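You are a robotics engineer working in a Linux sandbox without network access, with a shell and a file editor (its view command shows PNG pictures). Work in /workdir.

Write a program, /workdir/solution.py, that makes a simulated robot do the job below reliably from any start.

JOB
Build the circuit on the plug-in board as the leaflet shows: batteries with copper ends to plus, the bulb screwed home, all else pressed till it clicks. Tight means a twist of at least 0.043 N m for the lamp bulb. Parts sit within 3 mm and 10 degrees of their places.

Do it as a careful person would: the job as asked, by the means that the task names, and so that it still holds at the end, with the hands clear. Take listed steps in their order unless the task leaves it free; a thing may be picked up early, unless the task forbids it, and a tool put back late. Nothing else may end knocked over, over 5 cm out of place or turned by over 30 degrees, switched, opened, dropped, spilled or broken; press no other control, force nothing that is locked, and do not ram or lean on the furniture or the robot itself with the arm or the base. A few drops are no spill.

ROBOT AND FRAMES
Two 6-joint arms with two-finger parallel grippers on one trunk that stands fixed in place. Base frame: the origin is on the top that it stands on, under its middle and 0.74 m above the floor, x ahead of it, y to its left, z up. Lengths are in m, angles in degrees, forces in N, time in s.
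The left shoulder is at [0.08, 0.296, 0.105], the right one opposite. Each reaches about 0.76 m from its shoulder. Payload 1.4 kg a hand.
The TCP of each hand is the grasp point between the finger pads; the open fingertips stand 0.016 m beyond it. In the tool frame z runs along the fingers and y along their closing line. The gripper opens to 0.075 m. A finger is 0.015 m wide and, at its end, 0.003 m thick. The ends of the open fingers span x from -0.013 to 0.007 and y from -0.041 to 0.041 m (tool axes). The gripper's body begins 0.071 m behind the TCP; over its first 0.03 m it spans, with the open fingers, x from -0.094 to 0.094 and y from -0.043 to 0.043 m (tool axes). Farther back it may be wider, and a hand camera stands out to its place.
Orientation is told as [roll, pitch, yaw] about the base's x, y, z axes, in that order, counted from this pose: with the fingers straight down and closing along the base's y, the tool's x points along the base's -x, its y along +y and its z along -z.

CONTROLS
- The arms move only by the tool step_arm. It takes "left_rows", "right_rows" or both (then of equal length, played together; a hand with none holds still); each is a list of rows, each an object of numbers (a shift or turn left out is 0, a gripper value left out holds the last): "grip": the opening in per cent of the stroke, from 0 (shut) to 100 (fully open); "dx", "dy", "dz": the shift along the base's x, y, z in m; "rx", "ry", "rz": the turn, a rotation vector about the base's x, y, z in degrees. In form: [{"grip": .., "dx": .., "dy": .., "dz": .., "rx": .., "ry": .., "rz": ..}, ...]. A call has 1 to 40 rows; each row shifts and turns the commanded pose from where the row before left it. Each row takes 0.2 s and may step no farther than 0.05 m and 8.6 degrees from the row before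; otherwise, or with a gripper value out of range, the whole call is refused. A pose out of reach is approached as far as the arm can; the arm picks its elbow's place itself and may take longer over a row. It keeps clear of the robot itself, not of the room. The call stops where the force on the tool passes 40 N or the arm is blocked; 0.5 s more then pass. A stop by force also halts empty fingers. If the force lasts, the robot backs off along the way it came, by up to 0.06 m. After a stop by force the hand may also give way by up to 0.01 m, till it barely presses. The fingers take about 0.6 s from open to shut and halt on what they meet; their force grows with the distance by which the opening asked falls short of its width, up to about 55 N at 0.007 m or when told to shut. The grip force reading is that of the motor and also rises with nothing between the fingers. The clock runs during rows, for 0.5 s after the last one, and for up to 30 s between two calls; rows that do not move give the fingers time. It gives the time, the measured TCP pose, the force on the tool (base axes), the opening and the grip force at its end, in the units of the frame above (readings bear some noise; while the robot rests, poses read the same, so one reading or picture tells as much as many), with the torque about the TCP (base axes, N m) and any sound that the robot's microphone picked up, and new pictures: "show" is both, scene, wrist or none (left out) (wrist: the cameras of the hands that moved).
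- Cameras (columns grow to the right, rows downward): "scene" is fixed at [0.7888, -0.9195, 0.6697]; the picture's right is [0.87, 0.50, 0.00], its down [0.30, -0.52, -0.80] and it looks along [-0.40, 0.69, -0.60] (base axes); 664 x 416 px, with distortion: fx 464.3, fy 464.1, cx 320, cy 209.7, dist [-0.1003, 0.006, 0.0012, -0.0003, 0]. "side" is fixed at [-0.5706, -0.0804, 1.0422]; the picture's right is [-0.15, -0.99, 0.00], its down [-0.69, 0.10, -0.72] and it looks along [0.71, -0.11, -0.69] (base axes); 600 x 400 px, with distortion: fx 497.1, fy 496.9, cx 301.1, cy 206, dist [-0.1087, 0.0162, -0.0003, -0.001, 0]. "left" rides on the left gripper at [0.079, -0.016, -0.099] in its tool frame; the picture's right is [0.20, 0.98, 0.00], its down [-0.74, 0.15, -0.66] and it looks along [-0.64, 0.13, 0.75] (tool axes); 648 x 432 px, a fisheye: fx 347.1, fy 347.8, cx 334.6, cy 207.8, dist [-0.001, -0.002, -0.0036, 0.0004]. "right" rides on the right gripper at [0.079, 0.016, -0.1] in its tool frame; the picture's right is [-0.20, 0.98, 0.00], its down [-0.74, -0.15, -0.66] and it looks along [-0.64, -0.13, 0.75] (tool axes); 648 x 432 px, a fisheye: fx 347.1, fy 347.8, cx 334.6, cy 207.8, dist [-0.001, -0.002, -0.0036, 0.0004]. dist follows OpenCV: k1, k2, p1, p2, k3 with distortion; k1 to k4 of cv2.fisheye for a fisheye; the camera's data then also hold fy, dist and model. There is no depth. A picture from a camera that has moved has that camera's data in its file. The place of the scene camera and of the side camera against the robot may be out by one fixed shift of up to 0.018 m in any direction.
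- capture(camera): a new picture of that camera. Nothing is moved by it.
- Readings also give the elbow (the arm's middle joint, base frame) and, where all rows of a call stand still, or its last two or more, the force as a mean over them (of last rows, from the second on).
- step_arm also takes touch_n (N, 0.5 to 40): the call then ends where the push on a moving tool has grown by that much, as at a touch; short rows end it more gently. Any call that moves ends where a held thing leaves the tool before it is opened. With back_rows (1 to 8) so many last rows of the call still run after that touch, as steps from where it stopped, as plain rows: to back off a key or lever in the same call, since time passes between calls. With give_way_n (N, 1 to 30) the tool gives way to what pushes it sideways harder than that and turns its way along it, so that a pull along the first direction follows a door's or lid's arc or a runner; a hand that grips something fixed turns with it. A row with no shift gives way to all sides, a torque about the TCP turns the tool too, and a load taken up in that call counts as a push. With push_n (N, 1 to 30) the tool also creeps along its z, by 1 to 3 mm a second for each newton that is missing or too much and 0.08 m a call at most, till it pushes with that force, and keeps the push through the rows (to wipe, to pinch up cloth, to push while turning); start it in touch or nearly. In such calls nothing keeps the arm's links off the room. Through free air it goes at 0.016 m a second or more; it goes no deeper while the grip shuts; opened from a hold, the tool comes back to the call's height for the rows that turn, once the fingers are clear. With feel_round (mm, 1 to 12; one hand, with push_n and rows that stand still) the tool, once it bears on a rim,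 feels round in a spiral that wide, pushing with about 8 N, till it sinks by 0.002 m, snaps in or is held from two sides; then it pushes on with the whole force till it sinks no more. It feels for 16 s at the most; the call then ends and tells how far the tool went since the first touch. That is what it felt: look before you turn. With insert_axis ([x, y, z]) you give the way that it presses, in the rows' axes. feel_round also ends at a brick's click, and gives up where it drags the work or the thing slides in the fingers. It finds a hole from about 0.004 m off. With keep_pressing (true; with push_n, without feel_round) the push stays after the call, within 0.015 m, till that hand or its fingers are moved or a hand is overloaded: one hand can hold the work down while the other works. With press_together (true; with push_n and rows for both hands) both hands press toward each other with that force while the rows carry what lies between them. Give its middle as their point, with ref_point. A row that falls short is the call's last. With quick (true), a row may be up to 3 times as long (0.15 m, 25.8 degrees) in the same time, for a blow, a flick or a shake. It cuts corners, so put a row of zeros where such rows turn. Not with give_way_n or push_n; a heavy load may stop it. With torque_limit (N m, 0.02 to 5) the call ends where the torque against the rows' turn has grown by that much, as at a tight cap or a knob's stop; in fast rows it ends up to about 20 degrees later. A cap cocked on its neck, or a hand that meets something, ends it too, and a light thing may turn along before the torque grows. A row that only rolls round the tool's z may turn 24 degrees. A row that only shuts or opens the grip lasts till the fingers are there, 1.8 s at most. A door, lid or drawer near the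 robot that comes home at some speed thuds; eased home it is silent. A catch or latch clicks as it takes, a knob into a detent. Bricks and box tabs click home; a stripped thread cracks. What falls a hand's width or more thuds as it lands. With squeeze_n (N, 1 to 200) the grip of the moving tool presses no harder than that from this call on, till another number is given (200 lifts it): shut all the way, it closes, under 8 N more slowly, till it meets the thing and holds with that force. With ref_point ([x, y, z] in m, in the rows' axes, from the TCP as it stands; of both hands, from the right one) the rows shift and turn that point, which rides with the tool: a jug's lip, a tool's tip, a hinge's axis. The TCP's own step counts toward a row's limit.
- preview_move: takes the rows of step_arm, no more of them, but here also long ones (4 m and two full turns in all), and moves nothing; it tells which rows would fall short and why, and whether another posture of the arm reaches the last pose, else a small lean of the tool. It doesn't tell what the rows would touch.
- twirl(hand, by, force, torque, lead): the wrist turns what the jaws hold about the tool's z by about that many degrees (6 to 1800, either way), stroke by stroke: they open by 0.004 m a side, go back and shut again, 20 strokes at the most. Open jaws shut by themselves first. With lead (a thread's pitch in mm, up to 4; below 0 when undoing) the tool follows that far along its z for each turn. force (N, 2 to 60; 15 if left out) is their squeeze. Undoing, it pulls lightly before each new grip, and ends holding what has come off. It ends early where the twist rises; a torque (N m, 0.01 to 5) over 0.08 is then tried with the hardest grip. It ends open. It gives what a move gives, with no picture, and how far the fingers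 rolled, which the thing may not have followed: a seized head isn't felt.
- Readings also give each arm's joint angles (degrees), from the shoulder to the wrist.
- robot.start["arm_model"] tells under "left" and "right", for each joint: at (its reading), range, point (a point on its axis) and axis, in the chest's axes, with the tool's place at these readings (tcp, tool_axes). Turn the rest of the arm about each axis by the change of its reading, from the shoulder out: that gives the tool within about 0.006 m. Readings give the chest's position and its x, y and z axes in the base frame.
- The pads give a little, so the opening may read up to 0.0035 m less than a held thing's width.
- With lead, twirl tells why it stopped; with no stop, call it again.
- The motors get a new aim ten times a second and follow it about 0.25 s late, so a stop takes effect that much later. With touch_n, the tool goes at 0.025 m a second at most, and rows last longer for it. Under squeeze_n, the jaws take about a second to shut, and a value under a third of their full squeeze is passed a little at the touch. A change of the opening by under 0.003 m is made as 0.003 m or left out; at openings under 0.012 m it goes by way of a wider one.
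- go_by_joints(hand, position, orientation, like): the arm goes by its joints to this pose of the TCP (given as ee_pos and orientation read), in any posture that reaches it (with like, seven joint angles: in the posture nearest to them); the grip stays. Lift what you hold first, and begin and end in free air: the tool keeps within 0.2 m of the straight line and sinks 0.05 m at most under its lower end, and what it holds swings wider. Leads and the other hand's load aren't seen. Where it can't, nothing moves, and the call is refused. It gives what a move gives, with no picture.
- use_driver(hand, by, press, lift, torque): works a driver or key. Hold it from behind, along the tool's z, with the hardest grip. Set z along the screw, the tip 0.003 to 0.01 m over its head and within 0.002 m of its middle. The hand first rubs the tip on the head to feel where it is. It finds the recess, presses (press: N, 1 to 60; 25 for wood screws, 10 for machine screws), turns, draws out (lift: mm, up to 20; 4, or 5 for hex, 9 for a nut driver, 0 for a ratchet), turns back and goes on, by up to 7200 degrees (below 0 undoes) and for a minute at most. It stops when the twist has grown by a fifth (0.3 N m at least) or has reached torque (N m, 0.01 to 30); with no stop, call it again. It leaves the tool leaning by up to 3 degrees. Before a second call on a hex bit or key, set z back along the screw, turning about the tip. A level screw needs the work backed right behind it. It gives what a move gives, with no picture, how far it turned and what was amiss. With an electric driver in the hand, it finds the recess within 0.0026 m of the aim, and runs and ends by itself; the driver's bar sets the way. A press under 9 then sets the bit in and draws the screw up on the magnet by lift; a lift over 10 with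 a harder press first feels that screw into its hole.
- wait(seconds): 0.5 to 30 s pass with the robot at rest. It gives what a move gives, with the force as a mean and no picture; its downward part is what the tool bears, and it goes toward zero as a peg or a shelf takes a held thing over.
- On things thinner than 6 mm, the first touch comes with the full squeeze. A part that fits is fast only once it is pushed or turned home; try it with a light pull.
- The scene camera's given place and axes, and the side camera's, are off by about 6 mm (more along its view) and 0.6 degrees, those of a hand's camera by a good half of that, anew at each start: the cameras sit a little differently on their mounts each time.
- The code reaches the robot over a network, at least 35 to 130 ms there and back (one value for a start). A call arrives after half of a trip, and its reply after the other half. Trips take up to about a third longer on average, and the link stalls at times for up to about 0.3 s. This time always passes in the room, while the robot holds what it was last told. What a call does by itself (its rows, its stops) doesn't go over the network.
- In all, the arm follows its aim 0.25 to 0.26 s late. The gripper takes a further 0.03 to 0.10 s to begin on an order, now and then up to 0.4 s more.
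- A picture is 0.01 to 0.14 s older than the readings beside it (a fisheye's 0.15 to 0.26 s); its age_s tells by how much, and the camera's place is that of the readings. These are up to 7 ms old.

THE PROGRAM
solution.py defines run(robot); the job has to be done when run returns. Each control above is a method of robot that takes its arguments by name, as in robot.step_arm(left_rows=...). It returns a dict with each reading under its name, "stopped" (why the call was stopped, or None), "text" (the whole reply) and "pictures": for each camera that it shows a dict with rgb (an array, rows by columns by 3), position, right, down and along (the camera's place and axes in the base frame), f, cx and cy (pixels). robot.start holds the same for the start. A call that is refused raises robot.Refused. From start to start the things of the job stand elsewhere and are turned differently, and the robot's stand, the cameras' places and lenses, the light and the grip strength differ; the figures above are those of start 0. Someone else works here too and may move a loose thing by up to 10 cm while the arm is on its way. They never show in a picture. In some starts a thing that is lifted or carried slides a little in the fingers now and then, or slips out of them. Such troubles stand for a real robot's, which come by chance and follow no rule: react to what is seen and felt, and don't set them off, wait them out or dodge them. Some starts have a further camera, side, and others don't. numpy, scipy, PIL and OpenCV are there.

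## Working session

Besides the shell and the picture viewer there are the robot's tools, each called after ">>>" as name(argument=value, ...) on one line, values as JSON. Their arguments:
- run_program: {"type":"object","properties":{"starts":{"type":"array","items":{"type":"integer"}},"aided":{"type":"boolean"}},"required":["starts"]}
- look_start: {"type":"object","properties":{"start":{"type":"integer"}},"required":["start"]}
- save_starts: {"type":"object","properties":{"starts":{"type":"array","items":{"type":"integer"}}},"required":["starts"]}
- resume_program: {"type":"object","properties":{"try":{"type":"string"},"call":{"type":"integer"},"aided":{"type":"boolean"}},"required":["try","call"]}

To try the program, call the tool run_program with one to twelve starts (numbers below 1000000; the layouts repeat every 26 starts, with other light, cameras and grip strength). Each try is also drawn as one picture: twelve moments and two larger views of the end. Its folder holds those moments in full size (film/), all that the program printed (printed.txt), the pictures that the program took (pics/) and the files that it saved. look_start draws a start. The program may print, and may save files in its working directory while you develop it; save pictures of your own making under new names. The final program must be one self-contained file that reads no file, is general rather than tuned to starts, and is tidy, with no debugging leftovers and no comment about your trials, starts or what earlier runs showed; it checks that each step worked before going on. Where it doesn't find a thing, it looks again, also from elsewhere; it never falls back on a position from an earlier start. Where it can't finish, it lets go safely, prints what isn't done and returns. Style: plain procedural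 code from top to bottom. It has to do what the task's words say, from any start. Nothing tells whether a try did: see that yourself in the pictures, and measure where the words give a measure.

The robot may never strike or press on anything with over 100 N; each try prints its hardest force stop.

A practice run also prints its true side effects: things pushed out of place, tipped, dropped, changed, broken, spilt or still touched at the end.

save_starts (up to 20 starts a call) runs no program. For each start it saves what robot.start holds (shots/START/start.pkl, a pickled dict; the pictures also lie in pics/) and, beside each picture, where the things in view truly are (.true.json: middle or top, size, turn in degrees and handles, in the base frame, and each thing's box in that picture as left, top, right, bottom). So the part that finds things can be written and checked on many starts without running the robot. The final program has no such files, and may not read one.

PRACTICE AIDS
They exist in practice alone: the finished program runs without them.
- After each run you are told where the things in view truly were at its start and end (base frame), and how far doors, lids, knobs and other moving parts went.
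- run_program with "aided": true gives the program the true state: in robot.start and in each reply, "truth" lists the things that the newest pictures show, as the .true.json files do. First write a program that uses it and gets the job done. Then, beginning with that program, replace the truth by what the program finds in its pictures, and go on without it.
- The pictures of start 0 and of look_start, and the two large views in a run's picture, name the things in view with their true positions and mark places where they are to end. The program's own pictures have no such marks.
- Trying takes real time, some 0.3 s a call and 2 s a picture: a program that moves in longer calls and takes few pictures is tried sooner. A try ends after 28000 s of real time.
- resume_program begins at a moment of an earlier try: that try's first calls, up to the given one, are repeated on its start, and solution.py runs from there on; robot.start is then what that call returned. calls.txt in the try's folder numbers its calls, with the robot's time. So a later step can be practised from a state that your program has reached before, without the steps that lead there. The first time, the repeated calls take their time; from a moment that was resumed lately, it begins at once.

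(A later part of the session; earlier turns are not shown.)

```bash
cd /workdir/dev && cat p1_*.py p2_*.py
```

```text
"""Builds the plug-in circuit of the leaflet.

Every thing is modelled by convex solids.  Its pose is found by fitting the outlines of these solids to the
pictures.  The arm is calibrated on the board, and each grip and each insertion is aimed with the hand's camera.
Poses are 4 x 4 matrices in the base frame; lengths are in m and angles in degrees unless a comment says otherwise.
"""
from contextlib import suppress
from itertools import chain, islice, product
from types import SimpleNamespace

import cv2
import numpy as np
from scipy.ndimage import distance_transform_edt
from scipy.optimize import least_squares
from scipy.spatial import ConvexHull
from scipy.spatial.transform import Rotation


class Trouble(Exception):
    """A step that can't be finished."""


# ---------------------------------------------------------------- poses

def shift(x=0.0, y=0.0, z=0.0):
    pose = np.eye(4)
    pose[:3, 3] = x, y, z
    return pose


def turn(axis, degrees):
    c, s = np.cos(np.radians(degrees)), np.sin(np.radians(degrees))
    i, j = {"x": (1, 2), "y": (2, 0), "z": (0, 1)}[axis]
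    pose = np.eye(4)
    pose[i, i], pose[i, j], pose[j, i], pose[j, j] = c, -s, s, c
    return pose


def inverse(pose):
    out = np.eye(4)
    out[:3, :3] = pose[:3, :3].T
    out[:3, 3] = -pose[:3, :3].T @ pose[:3, 3]
    return out


def carry(pose, points):
    return np.asarray(points, float) @ pose[:3, :3].T + pose[:3, 3]


def from_vector(vector):
    """The pose of a shift (m) and a rotation vector (rad)."""
    pose = shift(*vector[:3])
    pose[:3, :3] = cv2.Rodrigues(np.array(vector[3:6], float))[0]
    return pose


def to_vector(pose):
    return np.r_[pose[:3, 3], Rotation.from_matrix(pose[:3, :3]).as_rotvec()]


def difference(start, end):
    """Shift and rotation vector from one pose to another, in the base's axes."""
    return np.r_[end[:3, 3] - start[:3, 3], Rotation.from_matrix(end[:3, :3] @ start[:3, :3].T).as_rotvec()]


def nudged(pose, step):
    """The pose after a step as given by difference()."""
    out = from_vector(np.r_[0, 0, 0, step[3:]]) @ pose
    out[:3, 3] = pose[:3, 3] + step[:3]
    return out


def apart(a, b):
    """Distance and angle between two poses."""
    step = difference(a, b)
    return np.linalg.norm(step[:3]), np.degrees(np.linalg.norm(step[3:]))


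def heading(pose):
    return np.degrees(np.arctan2(pose[1, 0], pose[0, 0]))


def spread(x, y, z, about_x, about_y, about_z):
    """Standard deviations of a pose, from mm and degrees."""
    return np.r_[np.array([x, y, z]) / 1000, np.radians([about_x, about_y, about_z])]


# ---------------------------------------------------------------- the arm

SIDE = {"left": 1.0, "right": -1.0}
JOINT_LOW = np.array([-148.0, -88, 2, -88, 2, -118])
JOINT_HIGH = np.array([173.0, 118, 175, 88, 178, 118])
UPPER_ARM, FOREARM, WRIST, WRIST_TO_TCP = 0.264, (0.245, 0.06), 0.074, (0.044, 0.0, 0.1663)
FINGERS_DOWN = turn("y", 180)
STROKE = 0.075


def arm_foot(hand):
    return np.array([0.06, 0.3 * SIDE[hand], 0.105])


def arm_frames(hand, q):
    """Frames of the shoulder, the elbow, the forearm's end, the wrist and the TCP."""
    s = -SIDE[hand]
    shoulder = shift(*arm_foot(hand)) @ turn("z", s * q[0]) @ shift(0.02) @ turn("y", q[1])
    elbow = shoulder @ shift(z=UPPER_ARM) @ turn("y", q[2] - 90)
    forearm = elbow @ shift(FOREARM[0], 0, FOREARM[1]) @ turn("y", q[3])
    wrist = forearm @ shift(WRIST) @ turn("z", s * (90 - q[4]))
    return shoulder, elbow, forearm, wrist, wrist @ turn("x", s * q[5]) @ turn("y", 90) @ shift(*WRIST_TO_TCP)


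def tool_pose(hand, q):
    return arm_frames(hand, q)[-1]


def joint_angles(hand, pose):
    """The joint angles that give this pose with the elbow up; None if it lies too far."""
    s = -SIDE[hand]
    wrist = carry(pose, -np.array(WRIST_TO_TCP)) - arm_foot(hand)
    bearing = np.degrees(np.arctan2(wrist[1], wrist[0]))
    local = turn("z", -bearing) @ pose
    pitch = np.degrees(np.arctan2(-local[2, 2], local[0, 2]))
    swing = np.degrees(np.arcsin(np.clip(local[1, 2], -1, 1)))
    rest = turn("z", -swing) @ turn("y", -pitch) @ local
    roll = np.degrees(np.arctan2(rest[2, 1], rest[1, 1]))
    out = np.hypot(wrist[0], wrist[1]) - 0.02 - WRIST * np.cos(np.radians(pitch))
    up = wrist[2] + WRIST * np.sin(np.radians(pitch))
    forearm = np.hypot(*FOREARM)
    cosine = (out * out + up * up - UPPER_ARM ** 2 - forearm ** 2) / (2 * UPPER_ARM * forearm)
    if abs(cosine) > 1:
        return None
    bend = np.arccos(cosine)
    lift = np.degrees(np.arctan2(out, up) - np.arctan2(forearm * np.sin(bend), UPPER_ARM + forearm * cosine))
    elbow = np.degrees(bend + np.arctan2(FOREARM[1], FOREARM[0]))
    return np.array([s * bearing, lift, elbow, pitch - lift - elbow + 90, 90 - s * swing, s * roll])


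# ---------------------------------------------------------------- the shapes of things (sizes in mm)

COLOURS = {"table": (130, 104, 86), "wood": (158, 126, 86), "white": (236, 237, 240), "black": (48, 48, 48),
           "brass": (195, 165, 105), "gold": (150, 115, 25), "steel": (145, 145, 148), "glass": (205, 200, 190),
           "red": (150, 46, 44), "yellow": (172, 146, 29), "green": (45, 95, 38), "blue": (35, 63, 122),
           "teal": (46, 124, 130), "copper": (197, 122, 55), "orange": (208, 114, 42), "hand": (52, 50, 50),
           "paper": (205, 205, 203)}


def solid(points, colour, printed=False, gloss=0.0):
    """A convex solid round these points.

    A printed one is seen but is in nobody's way.  Faces seen at a cosine under gloss mirror what lies behind them.
    """
    points = np.array(points, float) / 1000
    hull = ConvexHull(points)
    ends, sides = [], []
    for face, neighbours in enumerate(hull.neighbors):
        for corner, other in enumerate(neighbours):
            if other > face and hull.equations[face, :3] @ hull.equations[other, :3] < 0.9999:
                ends.append(points[np.delete(hull.simplices[face], corner)])
                sides.append(hull.equations[[face, other], :3])
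    middle = (points.min(0) + points.max(0)) / 2
    planes = hull.equations[np.unique(hull.equations.round(6) + 0.0, axis=0, return_index=True)[1]]
    return SimpleNamespace(planes=planes, ends=np.array(ends), sides=np.array(sides), colour=colour, printed=printed,
                           gloss=gloss, corners=points[hull.vertices], middle=middle, width=np.median(np.ptp(points, axis=0)),
                           radius=np.linalg.norm(points - middle, axis=1).max())


def box(length, width, low, high, colour, x=0, y=0, printed=False):
    return solid([(x + a * length / 2, y + b * width / 2, z) for a in (-1, 1) for b in (-1, 1) for z in (low, high)],
                 colour, printed)


def lathe(profile, colour, x=0, y=0, lying=False, printed=False):
    """A round solid from (diameter, height) pairs, about z or, lying, about x."""
    angles = np.radians(np.arange(0, 360, 18))
    points = np.array([(x + d / 2 * np.cos(a), y + d / 2 * np.sin(a), z) for d, z in profile for a in angles])
    return solid(points[:, [2, 0, 1]] if lying else points, colour, printed)


def rod(diameter, low, high, colour, **where):
    return lathe([(diameter, low), (diameter, high)], colour, **where)


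BOARD_TOP, HOLDER_TOP, TRAY_TOP, BODY = 22, 26, 12, 19.5
SOCKETS = [(68, 69), (48, 23), (-48, 23), (48, -23), (-48, -23), (48, -69), (-48, -69)]
CLIPS = [(-74, 69), (-12, 69)]


def board_shape():
    top = BOARD_TOP
    shape = [box(240, 190, top - 15, top, "white"), box(236, 186, 0, top - 15, "black")]
    wires = [(2, 140, x, 0) for x in (-108, 108)] + [(30, 2, 35, 69), (22, 2, 97, 69)]
    wires += [(length, 2, x, y) for y in (23, -23, -69) for length, x in ((42, -87), (60, 0), (42, 87))]
    shape += [box(length, width, top, top + 0.02, "black", x, y, True) for length, width, x, y in wires]
    for x, y in SOCKETS:
        for end in (-15, 15):
            shape.append(rod(9.6, top, top + 0.04, "brass", x=x + end, y=y, printed=True))
            shape.append(rod(3.4, top, top + 0.06, "black", x=x + end, y=y, printed=True))
    for x, y in CLIPS:
        shape += [box(a, b, top, top + 0.02, "red", x + 20, y - 18, True) for a, b in ((10, 1.6), (1.6, 10))]
        shape.append(box(10, 1.6, top, top + 0.02, "black", x - 20, y - 18, True))
        for end in (-1, 1):
            shape.append(box(5, 21, top, top + 4.4, "black", x + 18 * end, y))
            shape += [box(5, 3, top, top + 11, "black", x + 18 * end, y + side) for side in (-9, 9)]
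            shape.append(box(2, 10, top, top + 17.5, "steel", x + 26.5 * end, y))
    return shape


def block_shape(colour, *on_top):
    corners = np.array([(a, b, c) for a in (-1, 1) for b in (-1, 1) for c in (-1, 1)])
    bevelled = [corners * ((25, 11, BODY / 2) - 1.8 * (1 - face)) + (0, 0, BODY / 2) for face in np.eye(3)]
    return [solid(np.vstack(bevelled), colour, gloss=0.2), *on_top, *(rod(4, -12, 0, "brass", x=x) for x in (-15, 15))]


def propeller_shape():
    rim = [(4, 2.2), (14.3, 6.2), (20.8, 8.6), (26.4, 6.5), (28.2, 3.2)]
    blade = [(x, side * y, z + 0.3 * side * y) for x, y in rim for side in (-1, 1) for z in (4.5, 5.5)]
    return [rod(14.6, 0, 21.8, "orange")] + [solid(carry(turn("z", a), blade), "orange") for a in (0, 120, 240)]


def bulb_shape():
    glass = [(9.3, 12), (18, 20), (20.4, 25.3), (19.8, 29), (17.2, 32), (12.4, 34.6), (4, 36)]
    return [lathe(glass, "glass"), lathe([(4, 0.5), (9.7, 3), (9.7, 12)], "steel")]


SHAPES = {
    "board": board_shape(),
    "leaflet": [solid([(x, y, z) for x in (-210, 210) for y, z in ((-96, 0), (90, 265), (-92, 0), (94, 263))], "paper")],
    "large holder": [box(144, 144, 0, HOLDER_TOP, "wood")],
    "small holder": [box(144, 144, 0, HOLDER_TOP, "wood")],
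    "battery holder": [box(70, 90, 0, TRAY_TOP, "wood")] + [box(5, 22, TRAY_TOP, 21, "wood", x, y)
                                                            for x in (-16, 16) for y in (-22, 22)],
    "bulb holder": [box(70, 110, 0, TRAY_TOP, "wood"), rod(22, TRAY_TOP, 21, "wood", y=-36)],
    "switch": block_shape("red", rod(16.4, BODY, 22.5, "steel"), rod(11.2, BODY, 28.4, "black")),
    "lamp": block_shape("yellow", rod(16.6, BODY, 30.5, "gold")),
    "motor": block_shape("blue", rod(19.6, BODY, 43, "steel"), rod(3.2, 43, 56, "steel")),
    "buzzer": block_shape("green", rod(19.6, BODY, 28.2, "black"), rod(3.8, 28.2, 28.5, "steel", printed=True)),
    "link": block_shape("black", box(35.6, 4.2, BODY, BODY + 0.4, "gold", printed=True)),
    "battery": [rod(13.8, -24.3, 11, "teal", lying=True), rod(13.8, 11, 24.3, "copper", lying=True)],
    "bulb": bulb_shape(),
    "propeller": propeller_shape(),
}

SEATS = {"large holder": [("lamp", -40, -40, 26), ("switch", 40, -40, 26), ("link", -40, 40, 26), ("link", 40, 40, 26)],
         "small holder": [("motor", -35, 0, 26), ("link", 35, -45, 26), ("buzzer", 35, 45, 26)],
         "battery holder": [("battery", -1, -21, 23), ("battery", -1, 23, 23)],
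         "bulb holder": [("bulb", 0, -36, 12), ("propeller", 0, 18, 12)], "board": [], "leaflet": []}

FINGER = [[(x, y, z) for z, near, far, thick in levels for x in (near, far) for y in (0, thick)]
          for levels in ([(15.5, 6, -4, 2), (-10, 7, -21, 7)], [(-10, 7, -21, 7), (-51, 7, -47, 25), (-68, 7, -47, 25)])]
FINGERS = {side: [solid(np.array(part) * (1, side, 1), "hand") for part in FINGER] for side in (-1, 1)}
PALM = [box(66, 130, -110, -62, "hand", x=-25)]


def hand_shapes(tool, gap):
    """The gripper as a list of (pose, shape)."""
    return [(tool @ shift(y=side * gap / 2), FINGERS[side]) for side in (-1, 1)] + [(tool, PALM)]
```

```bash
cd /workdir/dev && cat p3_*.py p4_*.py
```

```text
# ---------------------------------------------------------------- seeing

NAMES = list(COLOURS)
SHINY = ("steel", "brass", "gold")
SHADING = 0.4  # weight of brightness against hue
FAINT = 0.11  # colours whose tones differ by less are much alike


def tone(rgb):
    """Colour in coordinates whose differences don't depend on the light's strength or cast."""
    mix = np.array([[SHADING / 3] * 3, [0.5, -0.5, 0], [0.25, 0.25, -0.5]], np.float32)
    return np.log(np.asarray(rgb, np.float32) + 15) @ mix.T


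TONES = tone([COLOURS[name] for name in NAMES])


def given_pose(picture):
    u, _, v = np.linalg.svd(np.c_[picture["right"], picture["down"], picture["along"]])
    pose = shift(*picture["position"])
    pose[:3, :3] = u @ v
    return pose


def white_balance(rgb):
    """The gains that take the colour cast out of a picture whose brightest things are white."""
    pixels = cv2.blur(rgb, (5, 5)).reshape(-1, 3)
    pixels = pixels[pixels.max(1) < 248]
    gains = COLOURS["white"] / np.median(pixels[pixels.min(1) >= np.quantile(pixels.min(1), 0.97)], axis=0)
    return gains / gains.min()


def make_view(picture, pose, hand=(), gains=None, holding=False):
    gains = white_balance(picture["rgb"]) if gains is None else gains
    rgb = np.float32(np.minimum(picture["rgb"] * gains, 255) / gains.mean())
    return SimpleNamespace(rgb=rgb, tone=tone(cv2.GaussianBlur(rgb, (0, 0), 0.7)), pose=pose, hand=list(hand), gains=gains,
                           focal=np.array([picture["f"], picture["fy"]]), size=np.array(rgb.shape[1::-1]),
                           centre=np.array([picture["cx"], picture["cy"]]), dist=np.array(picture["dist"], float),
                           fisheye=picture["model"] == "fisheye", holding=holding)


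def project(view, points):
    """Pixels of points of the base frame; far outside the picture for points that the lens can't see."""
    x, y, z = np.moveaxis(carry(inverse(view.pose), points), -1, 0)
    k, r = view.dist, np.hypot(x, y) + 1e-9
    angle = np.arctan2(r, z)
    if view.fisheye:
        a = angle ** 2
        scale = angle * (1 + a * (k[0] + a * (k[1] + a * (k[2] + a * k[3])))) / r
        u, v = x * scale, y * scale
    else:
        x, y = x / np.maximum(z, 1e-3), y / np.maximum(z, 1e-3)
        a = x * x + y * y
        scale = 1 + a * (k[0] + a * (k[1] + a * k[4]))
        u = x * scale + 2 * k[2] * x * y + k[3] * (a + 2 * x * x)
        v = y * scale + 2 * k[3] * x * y + k[2] * (a + 2 * y * y)
    return np.where((angle < (1.35 if view.fisheye else 0.95))[..., None],
                    np.stack([u, v], -1) * view.focal + view.centre, -1e4)


def sight_lines(view, pixels):
    lens = np.array([[view.focal[0], 0, view.centre[0]], [0, view.focal[1], view.centre[1]], [0, 0, 1]])
    undistort = cv2.fisheye.undistortPoints if view.fisheye else cv2.undistortPoints
    flat = undistort(np.array(pixels, float).reshape(-1, 1, 2), lens, view.dist)[:, 0]
    lines = np.c_[flat, np.ones(len(flat))]
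    return lines / np.linalg.norm(lines, axis=1)[:, None] @ view.pose[:3, :3].T


def on_level(view, pixel, height):
    line = sight_lines(view, pixel)[0]
    return view.pose[:3, 3] + line * (height - view.pose[2, 3]) / min(line[2], -1e-3)


def in_picture(view, pixels, border=0):
    return ((pixels >= border) & (pixels <= view.size - 1 - border)).all(-1)


def sample(image, pixels):
    grid = np.ascontiguousarray(pixels.reshape(len(pixels), -1, 2), np.float32)
    values = cv2.remap(image, grid, None, cv2.INTER_LINEAR, borderMode=cv2.BORDER_REPLICATE)
    return values.reshape(pixels.shape[:-1] + image.shape[2:])


def cast(origin, lines, scene):
    """Distance and colour of the first solid that each line meets; the table where it meets none."""
    distance, colour = np.full(len(lines), 9.0), np.zeros(len(lines), int)
    for pose, shape in scene:
        start, way = carry(inverse(pose), origin), lines @ pose[:3, :3]
        for part in shape:
            to_middle = part.middle - start
            near = np.flatnonzero(to_middle @ to_middle - (way @ to_middle) ** 2 < part.radius ** 2)
            if len(near):
                slope = way[near] @ part.planes[:, :3].T + 1e-12
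                cut = -(part.planes[:, :3] @ start + part.planes[:, 3]) / slope
                enter, leave = np.where(slope < 0, cut, -9).max(1), np.where(slope > 0, cut, 9).min(1)
                hit = (enter < leave) & (enter > 0) & (enter < distance[near])
                distance[near[hit]], colour[near[hit]] = enter[hit], NAMES.index(part.colour)
    return distance, colour


def outline(view, group, others=(), spacing=3.0):
    """Points on the visible borders between the colours of a group of (pose, shape), among other such things."""
    eye = view.pose[:3, 3]
    points, ways, outward, colours, mirrored = [], [], [], [], []
    for pose, shape in group:
        local_eye = carry(inverse(pose), eye)
        for part in shape:
            distance = np.linalg.norm(local_eye - part.middle)
            if part.printed and part.width * view.focal[0] < 1.8 * distance:
                continue
            facing = np.einsum("esk,ek->es", part.sides, local_eye - part.ends[:, 0]) / distance
            rim = (facing[:, 0] > part.gloss) != (facing[:, 1] > part.gloss)
            first, along = part.ends[rim, 0], part.ends[rim, 1] - part.ends[rim, 0]
            length = np.linalg.norm(along, axis=1)
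            steps = length * view.focal[0] / np.linalg.norm(local_eye - first - along / 2, axis=1) / spacing
            total = np.r_[0, np.cumsum(steps)]
            marks = np.arange(0.5, total[-1])
            edge = np.searchsorted(total, marks) - 1
            local = first[edge] + along[edge] * ((marks - total[edge]) / steps[edge])[:, None]
            points.append(carry(pose, local))
            ways.append(along[edge] / length[edge, None] @ pose[:3, :3].T)
            outward.append((local - part.corners.mean(0)) @ pose[:3, :3].T)
            colours.append(np.full(len(edge), NAMES.index(part.colour)))
            mirrored.append(facing[rim].min(1)[edge] > 0)
    points, ways, outward, colours, mirrored = (np.concatenate(a) for a in (points, ways, outward, colours, mirrored))
    pixels = project(view, points)
    normals = (project(view, points + 1e-4 * ways) - pixels)[:, ::-1] * (1, -1)
    normals /= np.linalg.norm(normals, axis=1)[:, None] + 1e-12
    normals *= np.sign(((project(view, points + 0.01 * outward) - pixels) * normals).sum(1))[:, None]
    keep = in_picture(view, pixels, 3)
    points, pixels, normals, colours, mirrored = (a[keep] for a in (points, pixels, normals, colours, mirrored))
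    behind, keep = colours, np.zeros(len(points), bool)
    if len(points):
        probes = pixels[:, None] + normals[:, None] * np.array([-0.4, 1.0, -4, 4, 9])[:, None]
        depth, seen = cast(eye, sight_lines(view, probes), [*group, *others, *view.hand])
        depth, seen = depth.reshape(-1, 5) - np.linalg.norm(points - eye, axis=1)[:, None], seen.reshape(-1, 5)
        behind = np.where(mirrored, seen[:, 4], seen[:, 1])
        keep = (seen[:, 0] == colours) & (depth[:, :2].min(1) > -0.006) & (seen[:, :4] != NAMES.index("hand")).all(1)
        keep &= np.linalg.norm(TONES[colours] - TONES[behind], axis=1) > (0.01 if view.fisheye else FAINT)
    step = TONES[colours] - TONES[behind]
    vague = (np.linalg.norm(step, axis=1) <= FAINT) | (colours == NAMES.index("glass")) & view.holding
    return SimpleNamespace(points=points[keep], pixels=pixels[keep], normals=normals[keep], step=step[keep],
                           vague=vague[keep])


def agreement(border, inner, outer):
    """How well pairs of tones across each border point show the expected step, from 0 to about 1.

    Between colours that are much alike, and on glass between the fingers, shading decides, so any step will do.
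    """
    size = np.linalg.norm(border.step, axis=1)[:, None]
    found = inner - outer
    whole = np.linalg.norm(found, axis=2)
    along = np.einsum("nkc,nc->nk", found, border.step / size)
    across = np.sqrt(np.maximum(whole ** 2 - along ** 2, 0))
    return np.where(border.vague[:, None], whole / 0.18, np.maximum(along - 0.5 * across, 0) / size)


def find_edges(view, border, reach):
    """Offset along each normal to the best edge within reach, and that edge's strength."""
    offsets = np.arange(-reach - 1.5, reach + 1.6, 0.5)
    line = border.pixels[:, None] + border.normals[:, None] * offsets[:, None]
    aside = border.normals[:, None, ::-1] * (1, -1)
    tones = sum(sample(view.tone, line + k * aside) for k in (-1, 0, 1)) / 3
    strength = agreement(border, tones[:, :-6], tones[:, 6:])
    best = (strength * np.exp(-0.3 * (offsets[3:-3] / reach) ** 2)).argmax(1)
    rows, offset = np.arange(len(best)), offsets[best + 3]
    window = np.arange(-2, 2.1, 0.5)
    for _ in range(2):
        line = border.pixels[:, None] + border.normals[:, None] * (offset[:, None] + window)[..., None]
        rgb = sum(sample(view.rgb, line + k * aside) for k in (-1, 0, 1))
        way = rgb[:, :3].sum(1) - rgb[:, -3:].sum(1)
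        slope = np.maximum(np.einsum("nkc,nc->nk", rgb[:, :-1] - rgb[:, 1:], way), 0) ** 2 + 1e-9
        offset = offset + slope @ (window[1:] - 0.25) / slope.sum(1)
    return offset, strength[rows, best]


def fit(view, pose, members, doubt, others=(), reaches=(8, 5, 3, 2), expected=None):
    """Fits a rigid group of (offset, shape) to the picture, from a pose with this doubt in its own axes.

    Gives the pose, the share of the outline that was found, the number of outline points and the information matrix.
    """
    expected = pose if expected is None else expected
    result = SimpleNamespace(pose=pose, share=0.0, count=0, information=np.zeros((6, 6)))
    for reach in reaches:
        border = outline(view, [(pose @ offset, shape) for offset, shape in members], others)
        if len(border.points) < 8:
            return result
        offset, strength = find_edges(view, border, reach)
        goal = (border.pixels * border.normals).sum(1) + offset
        local = carry(inverse(pose), border.points)
        trust = np.clip((strength - 0.15) / 0.3, 0, 1)

        def misses(trial):
            return (project(view, carry(trial, local)) * border.normals).sum(1) - goal

        slopes = np.stack([misses(pose @ from_vector(1e-5 * axis)) - misses(pose) for axis in np.eye(6)], 1) / 1e-5
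        for width in np.geomspace(reach, max(0.5, reach / 5), 5):
            miss = misses(pose)
            weight = trust / (1 + (miss / width) ** 2) ** 2 / max(1.0, reach / 3) ** 2
            information = slopes.T @ (slopes * weight[:, None])
            pull = slopes.T @ (weight * miss) + to_vector(inverse(expected) @ pose) / doubt ** 2
            pose = pose @ from_vector(-np.linalg.solve(information + np.diag(doubt ** -2.0), pull))
        found = (trust > 0.3) & (abs(misses(pose)) < 1.2)
        result = SimpleNamespace(pose=pose, share=found.mean(), count=len(found), information=information)
    return result



# ---------------------------------------------------------------- finding things anywhere on the table

CELL = 0.005
TABLE = np.stack(np.meshgrid(np.arange(-0.2, 0.95, CELL), np.arange(-0.95, 0.95, CELL), indexing="ij"), -1)
ON_TABLE = spread(10, 10, 0.3, 0.2, 0.2, 6)


def likeness(tones, colour):
    """How much each tone looks like this colour, from 0 to 1; the hue has to suit better than the saturation."""
    light, *chroma = TONES[NAMES.index(colour)]
    saturation = np.hypot(*chroma)
    a, b = chroma / saturation if saturation > 0.01 else (0, 1)
    tolerance = 0.07 if colour == "black" else 0.035
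    misses = [(tones[..., 0] - light) / (0.08 if colour == "white" else 0.16),
              (tones[..., 1] * a + tones[..., 2] * b - saturation) / (tolerance + 0.3 * saturation),
              (tones[..., 1] * b - tones[..., 2] * a) / (tolerance + (0.35 if colour == "green" else 0.1) * saturation)]
    return np.exp(-0.5 * sum(miss ** 2 for miss in misses)).astype(np.float32)


def scattered(points, count):
    chosen, distance = [], np.linalg.norm(points - points.mean(0), axis=1)
    for _ in range(count):
        chosen.append(points[distance.argmax()])
        distance = np.minimum(distance, np.linalg.norm(points - chosen[-1], axis=1))
    return chosen


def probes(members):
    """Points of the top of a group, and of the table round it, by colour."""
    corners = np.vstack([carry(offset, part.corners) for offset, shape in members for part in shape])
    axes = [np.arange(low - 0.016, high + 0.017, 0.002) for low, high in zip(corners.min(0), corners.max(0))]
    ground = np.stack(np.meshgrid(axes[0], axes[1], [0], indexing="ij"), -1)[:, :, 0]
    distance, seen = cast(np.array([0, 0, 5]), np.reshape(ground - (0, 0, 5), (-1, 3)) / 5, members)
    bare = (seen == 0).reshape(ground.shape[:2])
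    heights = (5 - distance).reshape(bare.shape)[tuple(distance_transform_edt(bare, return_indices=True)[1])]
    points = (ground + np.where(bare & (heights < 0.04), 0, heights)[..., None] * (0, 0, 1)).reshape(-1, 3)
    by_colour = {}
    for index in np.unique(seen):
        inside = cv2.erode(np.uint8(seen == index).reshape(ground.shape[:2]), np.ones((4, 4), np.uint8)).ravel() > 0
        if inside.sum() > 3 and NAMES[index] not in SHINY:
            by_colour[NAMES[index]] = scattered(points[inside], 30)
    return by_colour


def candidates(view, members, count, near=None, within=0.15):
    """The poses on the table at which the picture's colours suit a group best."""
    margin, layers, terms = 64, {}, []
    coarse = np.stack(np.meshgrid(*(np.arange(1.5, side, 4) for side in view.size)), -1)
    hidden = cast(view.pose[:3, 3], sight_lines(view, coarse), view.hand)[1].reshape(coarse.shape[:2])
    hidden = cv2.resize(np.uint8(hidden), tuple(view.size), interpolation=cv2.INTER_NEAREST) > 0
    for colour, points in probes(members).items():
        likely = 1 - likeness(view.tone, members[0][1][0].colour) if colour == "table" else likeness(view.tone, colour)
        likely[hidden] = 0.35
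        for x, y, z in points:
            level = round(z / 0.008) * 0.008
            if (colour, level) not in layers:
                pixels = project(view, np.dstack([TABLE, np.full(TABLE.shape[:2], level)]))
                layer = np.where(in_picture(view, pixels), sample(likely, pixels), 0.35).astype(np.float32)
                layers[colour, level] = np.pad(layer, margin)
            terms.append((layers[colour, level], (x, y, 0)))
    rows, columns = TABLE.shape[:2]
    yaws = np.arange(0, 360, 10)
    score = np.zeros((len(yaws), rows, columns), np.float32)
    for k, yaw in enumerate(yaws):
        cells = np.round(carry(turn("z", yaw), [point for _, point in terms]) / CELL).astype(int) + margin
        for (layer, _), (i, j, _) in zip(terms, cells):
            score[k] += layer[i:i + rows, j:j + columns]
    if near is not None:
        score *= np.linalg.norm(TABLE - near[:2], axis=2) < within
    poses = []
    for _ in range(count):
        k, i, j = np.unravel_index(score.argmax(), score.shape)
        poses.append(shift(*TABLE[i, j]) @ turn("z", yaws[k]))
        score[np.arange(k - 2, k + 3) % len(yaws), max(i - 4, 0):i + 5, max(j - 4, 0):j + 5] = 0
    return poses


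def aligned(view, pose, members, others=(), span=30):
    """The pose, moved across the line of sight to where the outline suits the picture best."""
    border = outline(view, [(pose @ offset, shape) for offset, shape in members], others, spacing=4)
    if len(border.points) < 8:
        return pose
    steps = np.linspace(-span, span, 2 * min(span, 20) + 1)
    moves = np.stack(np.meshgrid(steps, steps), -1).reshape(-1, 2)
    pixels, across = border.pixels[:, None] + moves, 2.5 * border.normals[:, None]
    score = np.minimum(agreement(border, sample(view.tone, pixels - across), sample(view.tone, pixels + across)), 0.7)
    middle, eye = border.points.mean(0), view.pose[:3, 3]
    line = sight_lines(view, project(view, middle) + moves[score.mean(0).argmax()])[0]
    return shift(*(eye + line * np.linalg.norm(middle - eye) - middle)) @ pose


def covered(view, group, others):
    """For pixels where a group is to be seen: their tones, its colours there, and the colours of what it hides."""
    corners = project(view, np.vstack([carry(pose, part.corners) for pose, shape in group for part in shape]))
    low, high = np.clip([corners.min(0), corners.max(0)], 0, view.size - 1)
    pixels = np.stack(np.meshgrid(*np.linspace(low, high, 50).T), -1).reshape(-1, 2)
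    lines = sight_lines(view, pixels)
    distance, own = cast(view.pose[:3, 3], lines, group)
    depth, hidden = cast(view.pose[:3, 3], lines, [*others, *view.hand])
    shown = (distance < depth) & (high > low).all()
    return sample(view.tone, pixels)[shown], own[shown], hidden[shown]


def colour_match(view, pose, members, others=()):
    """The mean share, over a group's main colours, of pixels that show the colour expected there."""
    tones, own, _ = covered(view, [(pose @ offset, shape) for offset, shape in members], others)
    shares = [(likeness(tones[own == index], NAMES[index]) > 0.1).mean() for index in np.unique(own)
              if NAMES[index] not in SHINY and (own == index).sum() > 60]
    return np.mean(shares) if shares else 0.0


def see_through(view, group, others):
    """The share of a group's pixels that show the wood or the board behind it rather than the group."""
    tones, own, hidden = covered(view, group, others)
    fits = np.array([likeness(tones, name) for name in NAMES])
    telling = np.isin(np.array(NAMES)[hidden], ("wood", "white")) & (np.linalg.norm(TONES[own] - TONES[hidden], axis=1) > FAINT)
    bare = fits[hidden, np.arange(len(own))] > np.maximum(fits[own, np.arange(len(own))], 0.05)
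    return bare[telling].mean() if telling.sum() > 150 else 0.0
```

```bash
cd /workdir/dev && cat p5_*.py
```

```text
# ---------------------------------------------------------------- what is known of the robot and the table

# Doubts about an arm: joint offsets (deg), lean of its foot (rad), camera mount (m, rad), sag (deg per m of lever).
ARM_DOUBT = np.r_[1, 2, 2, 2, 3, 3, 0.02, 0.02, spread(3, 3, 3, 0.4, 0.4, 0.4), 2, 2, 4, 4]
MAST = [rod(110, 0, 110, "hand"), rod(60, 0, 900, "hand")]
OTHER_ARM = [box(100, 110, -110, 310, "hand")], [box(350, 100, -40, 110, "hand", x=125)], [box(200, 140, -250, 20, "hand")]


def new_thing(job, kind, pose, base=None):
    """A thing whose pose is counted from its base, which is another thing, an arm's tool or None for the table."""
    job.things.append(SimpleNamespace(kind=kind, pose=pose, base=base, origin=(pose, base), sure=False, seated=False,
                                      home=False, presses=0, failed=[], due=None))
    return job.things[-1]


def forget(job, thing):
    job.things = [other for other in job.things if other is not thing]


def lose(job, part, reason):
    """Notes that a part has to be looked for, and gives the trouble to raise."""
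    put(part, place(part), None)
    part.seated = part.home = False
    forget(job, part)
    job.lost.append(part)
    return Trouble(f"the {part.kind} {reason}")


def place(thing):
    return thing.pose if thing.base is None else place(thing.base) @ thing.pose


def put(thing, pose, base):
    thing.pose, thing.base = pose if base is None else inverse(place(base)) @ pose, base


def family(job, thing):
    return [thing] + [member for child in job.things if child.base is thing for member in family(job, child)]


def group(job, thing):
    """A thing and all that it carries, as (offset, shape)."""
    return [(inverse(place(thing)) @ place(member), SHAPES[member.kind]) for member in family(job, thing)]


def scene(job, without=()):
    return [(place(thing), SHAPES[thing.kind]) for thing in job.things if not any(thing is other for other in without)]


def corners_of(kind, pose):
    return carry(pose, np.vstack([part.corners for part in SHAPES[kind]]))


def overlaps(job, kind, pose, without=()):
    """Tells whether a thing at this pose would have its middle in a known thing."""
    middle = np.array([carry(pose, SHAPES[kind][0].middle)])
    solids = [(at, shape) for at, shape in scene(job, without) if shape is not SHAPES["leaflet"]]
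    return bool(solids) and distances(faces_of(solids), middle)[0] < (0.025 if kind in SEATS else 0.002)


def held(job, arm):
    return [thing for thing in job.things if thing.base is arm]


def read_tool(reading, hand):
    pose = shift(*reading[hand + "_ee_pos"])
    pose[:3, :3] = Rotation.from_euler("xyz", reading[hand + "_orientation"], degrees=True).as_matrix()
    return pose @ FINGERS_DOWN


def foot_lean(hand, errors):
    return shift(*arm_foot(hand)) @ from_vector([0, 0, 0, errors[6], errors[7], 0]) @ shift(*-arm_foot(hand))


def joint_errors(hand, q, errors):
    """By how much the joints truly stand off their readings."""
    *joints, tool = arm_frames(hand, q)
    weight = carry(tool, (-0.03, 0, -0.1))
    axes = [joint[:3, 1] for joint in joints[:3]] + [joints[3][:3, 2] * SIDE[hand]]
    levers = [axis[1] * (weight - joint[:3, 3])[0] - axis[0] * (weight - joint[:3, 3])[1]
              for axis, joint in zip(axes, joints)]
    return errors[:6] + np.r_[0, errors[14:] * levers, 0]


def true_tool(hand, q, errors):
    return foot_lean(hand, errors) @ tool_pose(hand, q + joint_errors(hand, q, errors))


def posture(arm, pose, margin=3.0):
    """The joint readings at which the tool truly has this pose; None if it is out of reach."""
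    q = joint_angles(arm.hand, inverse(foot_lean(arm.hand, arm.errors)) @ pose)
    if q is None:
        return None
    q = q - joint_errors(arm.hand, q - arm.errors[:6], arm.errors)
    return q if (q > JOINT_LOW + margin).all() and (q < JOINT_HIGH - margin).all() and q[2] > 26 + margin else None


def take_reading(job, reading):
    for arm in job.arms.values():
        arm.read = read_tool(reading, arm.hand)
        arm.q = joint_angles(arm.hand, arm.read)
        if arm.q is None:
            arm.q = np.delete(reading[arm.hand + "_joint angles"], 2)
        arm.pose, arm.gap = true_tool(arm.hand, arm.q, arm.errors), reading[arm.hand + "_finger_gap"]
    job.reading = reading
    return reading


def new_job(robot):
    job = SimpleNamespace(robot=robot, things=[], lost=[], arms={}, landmarks=0, sounds="",
                          cameras={name: given_pose(picture) for name, picture in robot.start["pictures"].items()
                                   if name not in SIDE})
    for hand in SIDE:
        mount = inverse(read_tool(robot.start, hand)) @ given_pose(robot.start["pictures"][hand])
        job.arms[hand] = SimpleNamespace(hand=hand, base=None, errors=np.zeros(len(ARM_DOUBT)), mount=mount,
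                                         gains=None, sightings=[])
    take_reading(job, robot.start)
    for arm in job.arms.values():
        arm.aim = arm.q
    return job


# ---------------------------------------------------------------- keeping clear

def line_of(start, end, count, radius):
    return np.c_[np.linspace(start, end, count), np.full(count, radius)]


# Balls (x, y, z, radius) that cover one finger, and the rest of the hand, in the tool's frame.
FINGER_BALLS = np.vstack([line_of((5, 1, 14.5), (5, 3, -10), 8, 1.5), line_of((-3, 1, 14.5), (-19, 3, -10), 8, 1.5),
                          line_of((0, 2, 4), (-6, 4, -10), 4, 2.5), line_of((3, 5, -15), (0, 17, -51), 7, 5),
                          line_of((-19, 5, -15), (-41, 17, -51), 7, 5), line_of((-4, 15, -64), (-84, 15, -64), 6, 13)]) / 1000
FINGERTIPS = np.flatnonzero(np.tile(FINGER_BALLS[:, 2], 2) > 0)
HAND_BALLS = np.vstack([line_of((-44, -45, -92), (-44, 45, -92), 4, 26), line_of((-44, 0, -112), (-44, 0, -166), 3, 42),
                        line_of((0, 0, -115), (70, 0, -105), 5, 12), line_of((80, -14, -103), (80, 14, -103), 2, 14)]) / 1000


def balls(arm, q, gap, load=()):
    """Centres and radii of balls that cover the hand, its load of (offset, shape) and the forearm."""
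    _, elbow, forearm, wrist, tool = (foot_lean(arm.hand, arm.errors) @ frame
                                      for frame in arm_frames(arm.hand, q + arm.errors[:6]))
    finger = FINGER_BALLS + (0, gap / 2, 0, 0)
    hand = np.vstack([finger, finger * (1, -1, 1, 1), HAND_BALLS] +
                     [np.c_[carry(offset, part.corners[::4]), np.zeros(len(part.corners[::4]))]
                      for offset, shape in load for part in shape])
    hand[:, :3] = carry(tool, hand[:, :3])
    return hand, np.vstack([line_of(elbow[:3, 3], forearm[:3, 3], 5, 0.06), [*wrist[:3, 3], 0.055]]), elbow[:3, 3]


def faces_of(solids):
    """The faces of a list of (pose, shape), and the index of the first face of each solid."""
    planes = [part.planes @ inverse(pose) for pose, shape in solids for part in shape if not part.printed]
    return np.vstack(planes), np.cumsum([0] + [len(faces) for faces in planes[:-1]])


def obstacles(job, arm, without=()):
    """The faces of all that this arm must not touch."""
    other = job.arms["left" if arm.hand == "right" else "right"]
    solids = scene(job, [*without, *held(job, arm)]) + [(np.eye(4), MAST)]
    shoulder, elbow, *_ = arm_frames(other.hand, other.q)
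    return faces_of([*solids, *zip((shoulder, elbow, other.pose), OTHER_ARM)])


def distances(walls, points):
    planes, firsts = walls
    return np.maximum.reduceat(points @ planes[:, :3].T + planes[:, 3], firsts, axis=1).min(1)


def rooms(walls, arm, q, gap, load=(), grace=0.0):
    """The room round the whole arm, and round the hand's body alone; the fingertips are given some grace."""
    hand, forearm, elbow = balls(arm, q, gap, load)
    hand[FINGERTIPS, 3] -= grace
    both, foot = np.vstack([hand, forearm]), arm_foot(arm.hand)
    room = np.minimum(distances(walls, both[:, :3]), both[:, 2]) - both[:, 3]
    own = np.vstack([np.linspace(foot * (1, 1, 0), foot, 4), np.linspace(foot, elbow, 8)])
    to_itself = min((np.linalg.norm(hand[:, None, :3] - own, axis=2).min(1) - hand[:, 3]).min() - 0.035,
                    np.linalg.norm(forearm[-1, :3] - foot) - 0.162,
                    (forearm[-1, :3] - foot) @ turn("z", -SIDE[arm.hand] * q[0])[:3, 0] - 0.04)
    return min(room.min(), to_itself), room[2 * len(FINGER_BALLS):][:len(HAND_BALLS)].min()


def clearance(walls, arm, q, gap, load=()):
    return rooms(walls, arm, q, gap, load)[0]


def route(job, arm, goal):
    """Postures by which the arm gets to the goal without coming closer to anything than it has to."""
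    walls, load = obstacles(job, arm), [(thing.pose, SHAPES[thing.kind]) for thing in held(job, arm)]
    ends = [(q, clearance(walls, arm, q, arm.gap, load)) for q in (arm.q, goal)]

    def free(a, b, berth):
        steps = np.linspace(a, b, int(abs(b - a).max() / 2.5) + 3)[1:-1]
        for q in steps[np.argsort(abs(np.linspace(-1, 1, len(steps))))]:
            wanted = min(berth, *(room - 0.002 + 0.0006 * abs(q - end).max() for end, room in ends))
            if clearance(walls, arm, q, arm.gap, load) < wanted:
                return False
        return True

    def raised(q, lift, fold):
        return np.clip(q - np.array([0, lift + fold, -1.3 * fold, 0.3 * fold, 0, 0]), JOINT_LOW + 4, JOINT_HIGH - 4)

    choices = [[]]
    for lift, fold in ((5, 0), (10, 0), (5, 10), (18, 0), (10, 20), (30, 0), (20, 35), (45, 10)):
        choices += [[raised((arm.q + goal) / 2, lift, fold)], [raised(arm.q, lift, fold), raised(goal, lift, fold)]]
    high = [np.r_[q[0], -25, 115, 60, 90, q[5]] for q in (arm.q, goal)]
    choices += [high, [raised(arm.q, 15, 5), *high, raised(goal, 15, 5)]]
    random = np.random.default_rng(0)
    for berth in (0.025, 0.014, 0.006):
        for path in ([arm.q, *vias, goal] for vias in choices):
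            if all(free(a, b, berth) for a, b in zip(path, path[1:])):
                return path[1:]
        trees = [[arm.q]], [[goal]]
        for _ in range(0 if berth > 0.02 else 250):
            q = arm.q + random.random() * (goal - arm.q) + random.normal((0, -5, 0, 0, 0, 0), (6, 15, 15, 15, 15, 30))
            q = np.clip(q, np.maximum(JOINT_LOW + 4, (-180, -45, 30, -90, 0, -180)), JOINT_HIGH - 4)
            for tree in trees:
                path = min(tree, key=lambda path: abs(path[-1] - q).max())
                tree += [path + [q]] if free(path[-1], q, berth) else []
            if trees[0][-1][-1] is trees[1][-1][-1]:
                return trees[0][-1][1:] + trees[1][-1][-2::-1]
    return None


# ---------------------------------------------------------------- moving

def rows_between(poses):
    steps = [difference(a, b) for a, b in zip(poses, poses[1:])]
    return [dict(zip(("dx", "dy", "dz", "rx", "ry", "rz"), map(float, np.r_[step[:3], np.degrees(step[3:])])))
            for step in steps]


def play(job, arm, rows, **options):
    """Runs rows, notes what is heard, and tells whether they ran to their end."""
    for first in range(0, len(rows), 40):
        reading = take_reading(job, job.robot.step_arm(**{arm.hand + "_rows": rows[first:first + 40]}, **options))
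        job.sounds += str(reading.get("heard") or "")
        if reading["stopped"]:
            arm.aim = arm.q
        for part in held(job, arm):
            if arm.gap < 0.006 or "left the tool" in str(reading["stopped"]):
                raise lose(job, part, "slipped out")
        if reading["stopped"]:
            return False
    return True


def move(job, arm, *postures, pace=0.012, touching=False, **options):
    """Moves straight in the joints through these postures, by so many m a row; tells whether nothing stopped it.

    The rows start from the arm's aim: where it is when free, which makes up for its lag, or where it would be
    if it weren't touching something.
    """
    poses, start = [tool_pose(arm.hand, arm.aim)], arm.aim
    for goal in postures:
        if goal is None:
            raise Trouble("a place is out of reach")
        for count in range(1, 200):
            leg = [tool_pose(arm.hand, q) for q in np.linspace(start, goal, count + 1)]
            if (np.max([apart(a, b) for a, b in zip(leg, leg[1:])], axis=0) < (pace, 8)).all():
                break
        poses, start = poses + leg[1:], goal
    arrived = play(job, arm, rows_between(poses) + [{}], **options)
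    arm.aim = start if arrived and touching else arm.q
    return arrived


def travel(job, arm, goal):
    """Takes the arm to a posture by a free way."""
    path = None if goal is None else route(job, arm, goal)
    if path is None:
        raise Trouble("there is no free way")
    if not move(job, arm, *path, pace=0.04) or abs(arm.q - goal).max() > 10:
        raise Trouble("the arm was stopped on its way")


def slide(job, arm, pose, **options):
    return move(job, arm, posture(arm, pose, -5.0), **options)


def open_to(job, arm, gap):
    play(job, arm, [{"grip": float(np.clip(100 * gap / STROKE, 0, 100))}])


def raised_posture(arm):
    """The arm drawn up over its foot, where it hides nothing and is in nobody's way."""
    return np.r_[arm.q[0], -15, 45, 80, 90, 0]


def bearing_of(arm, point):
    way = point[:2] - arm_foot(arm.hand)[:2]
    return np.degrees(np.arctan2(way[1], way[0]))
```

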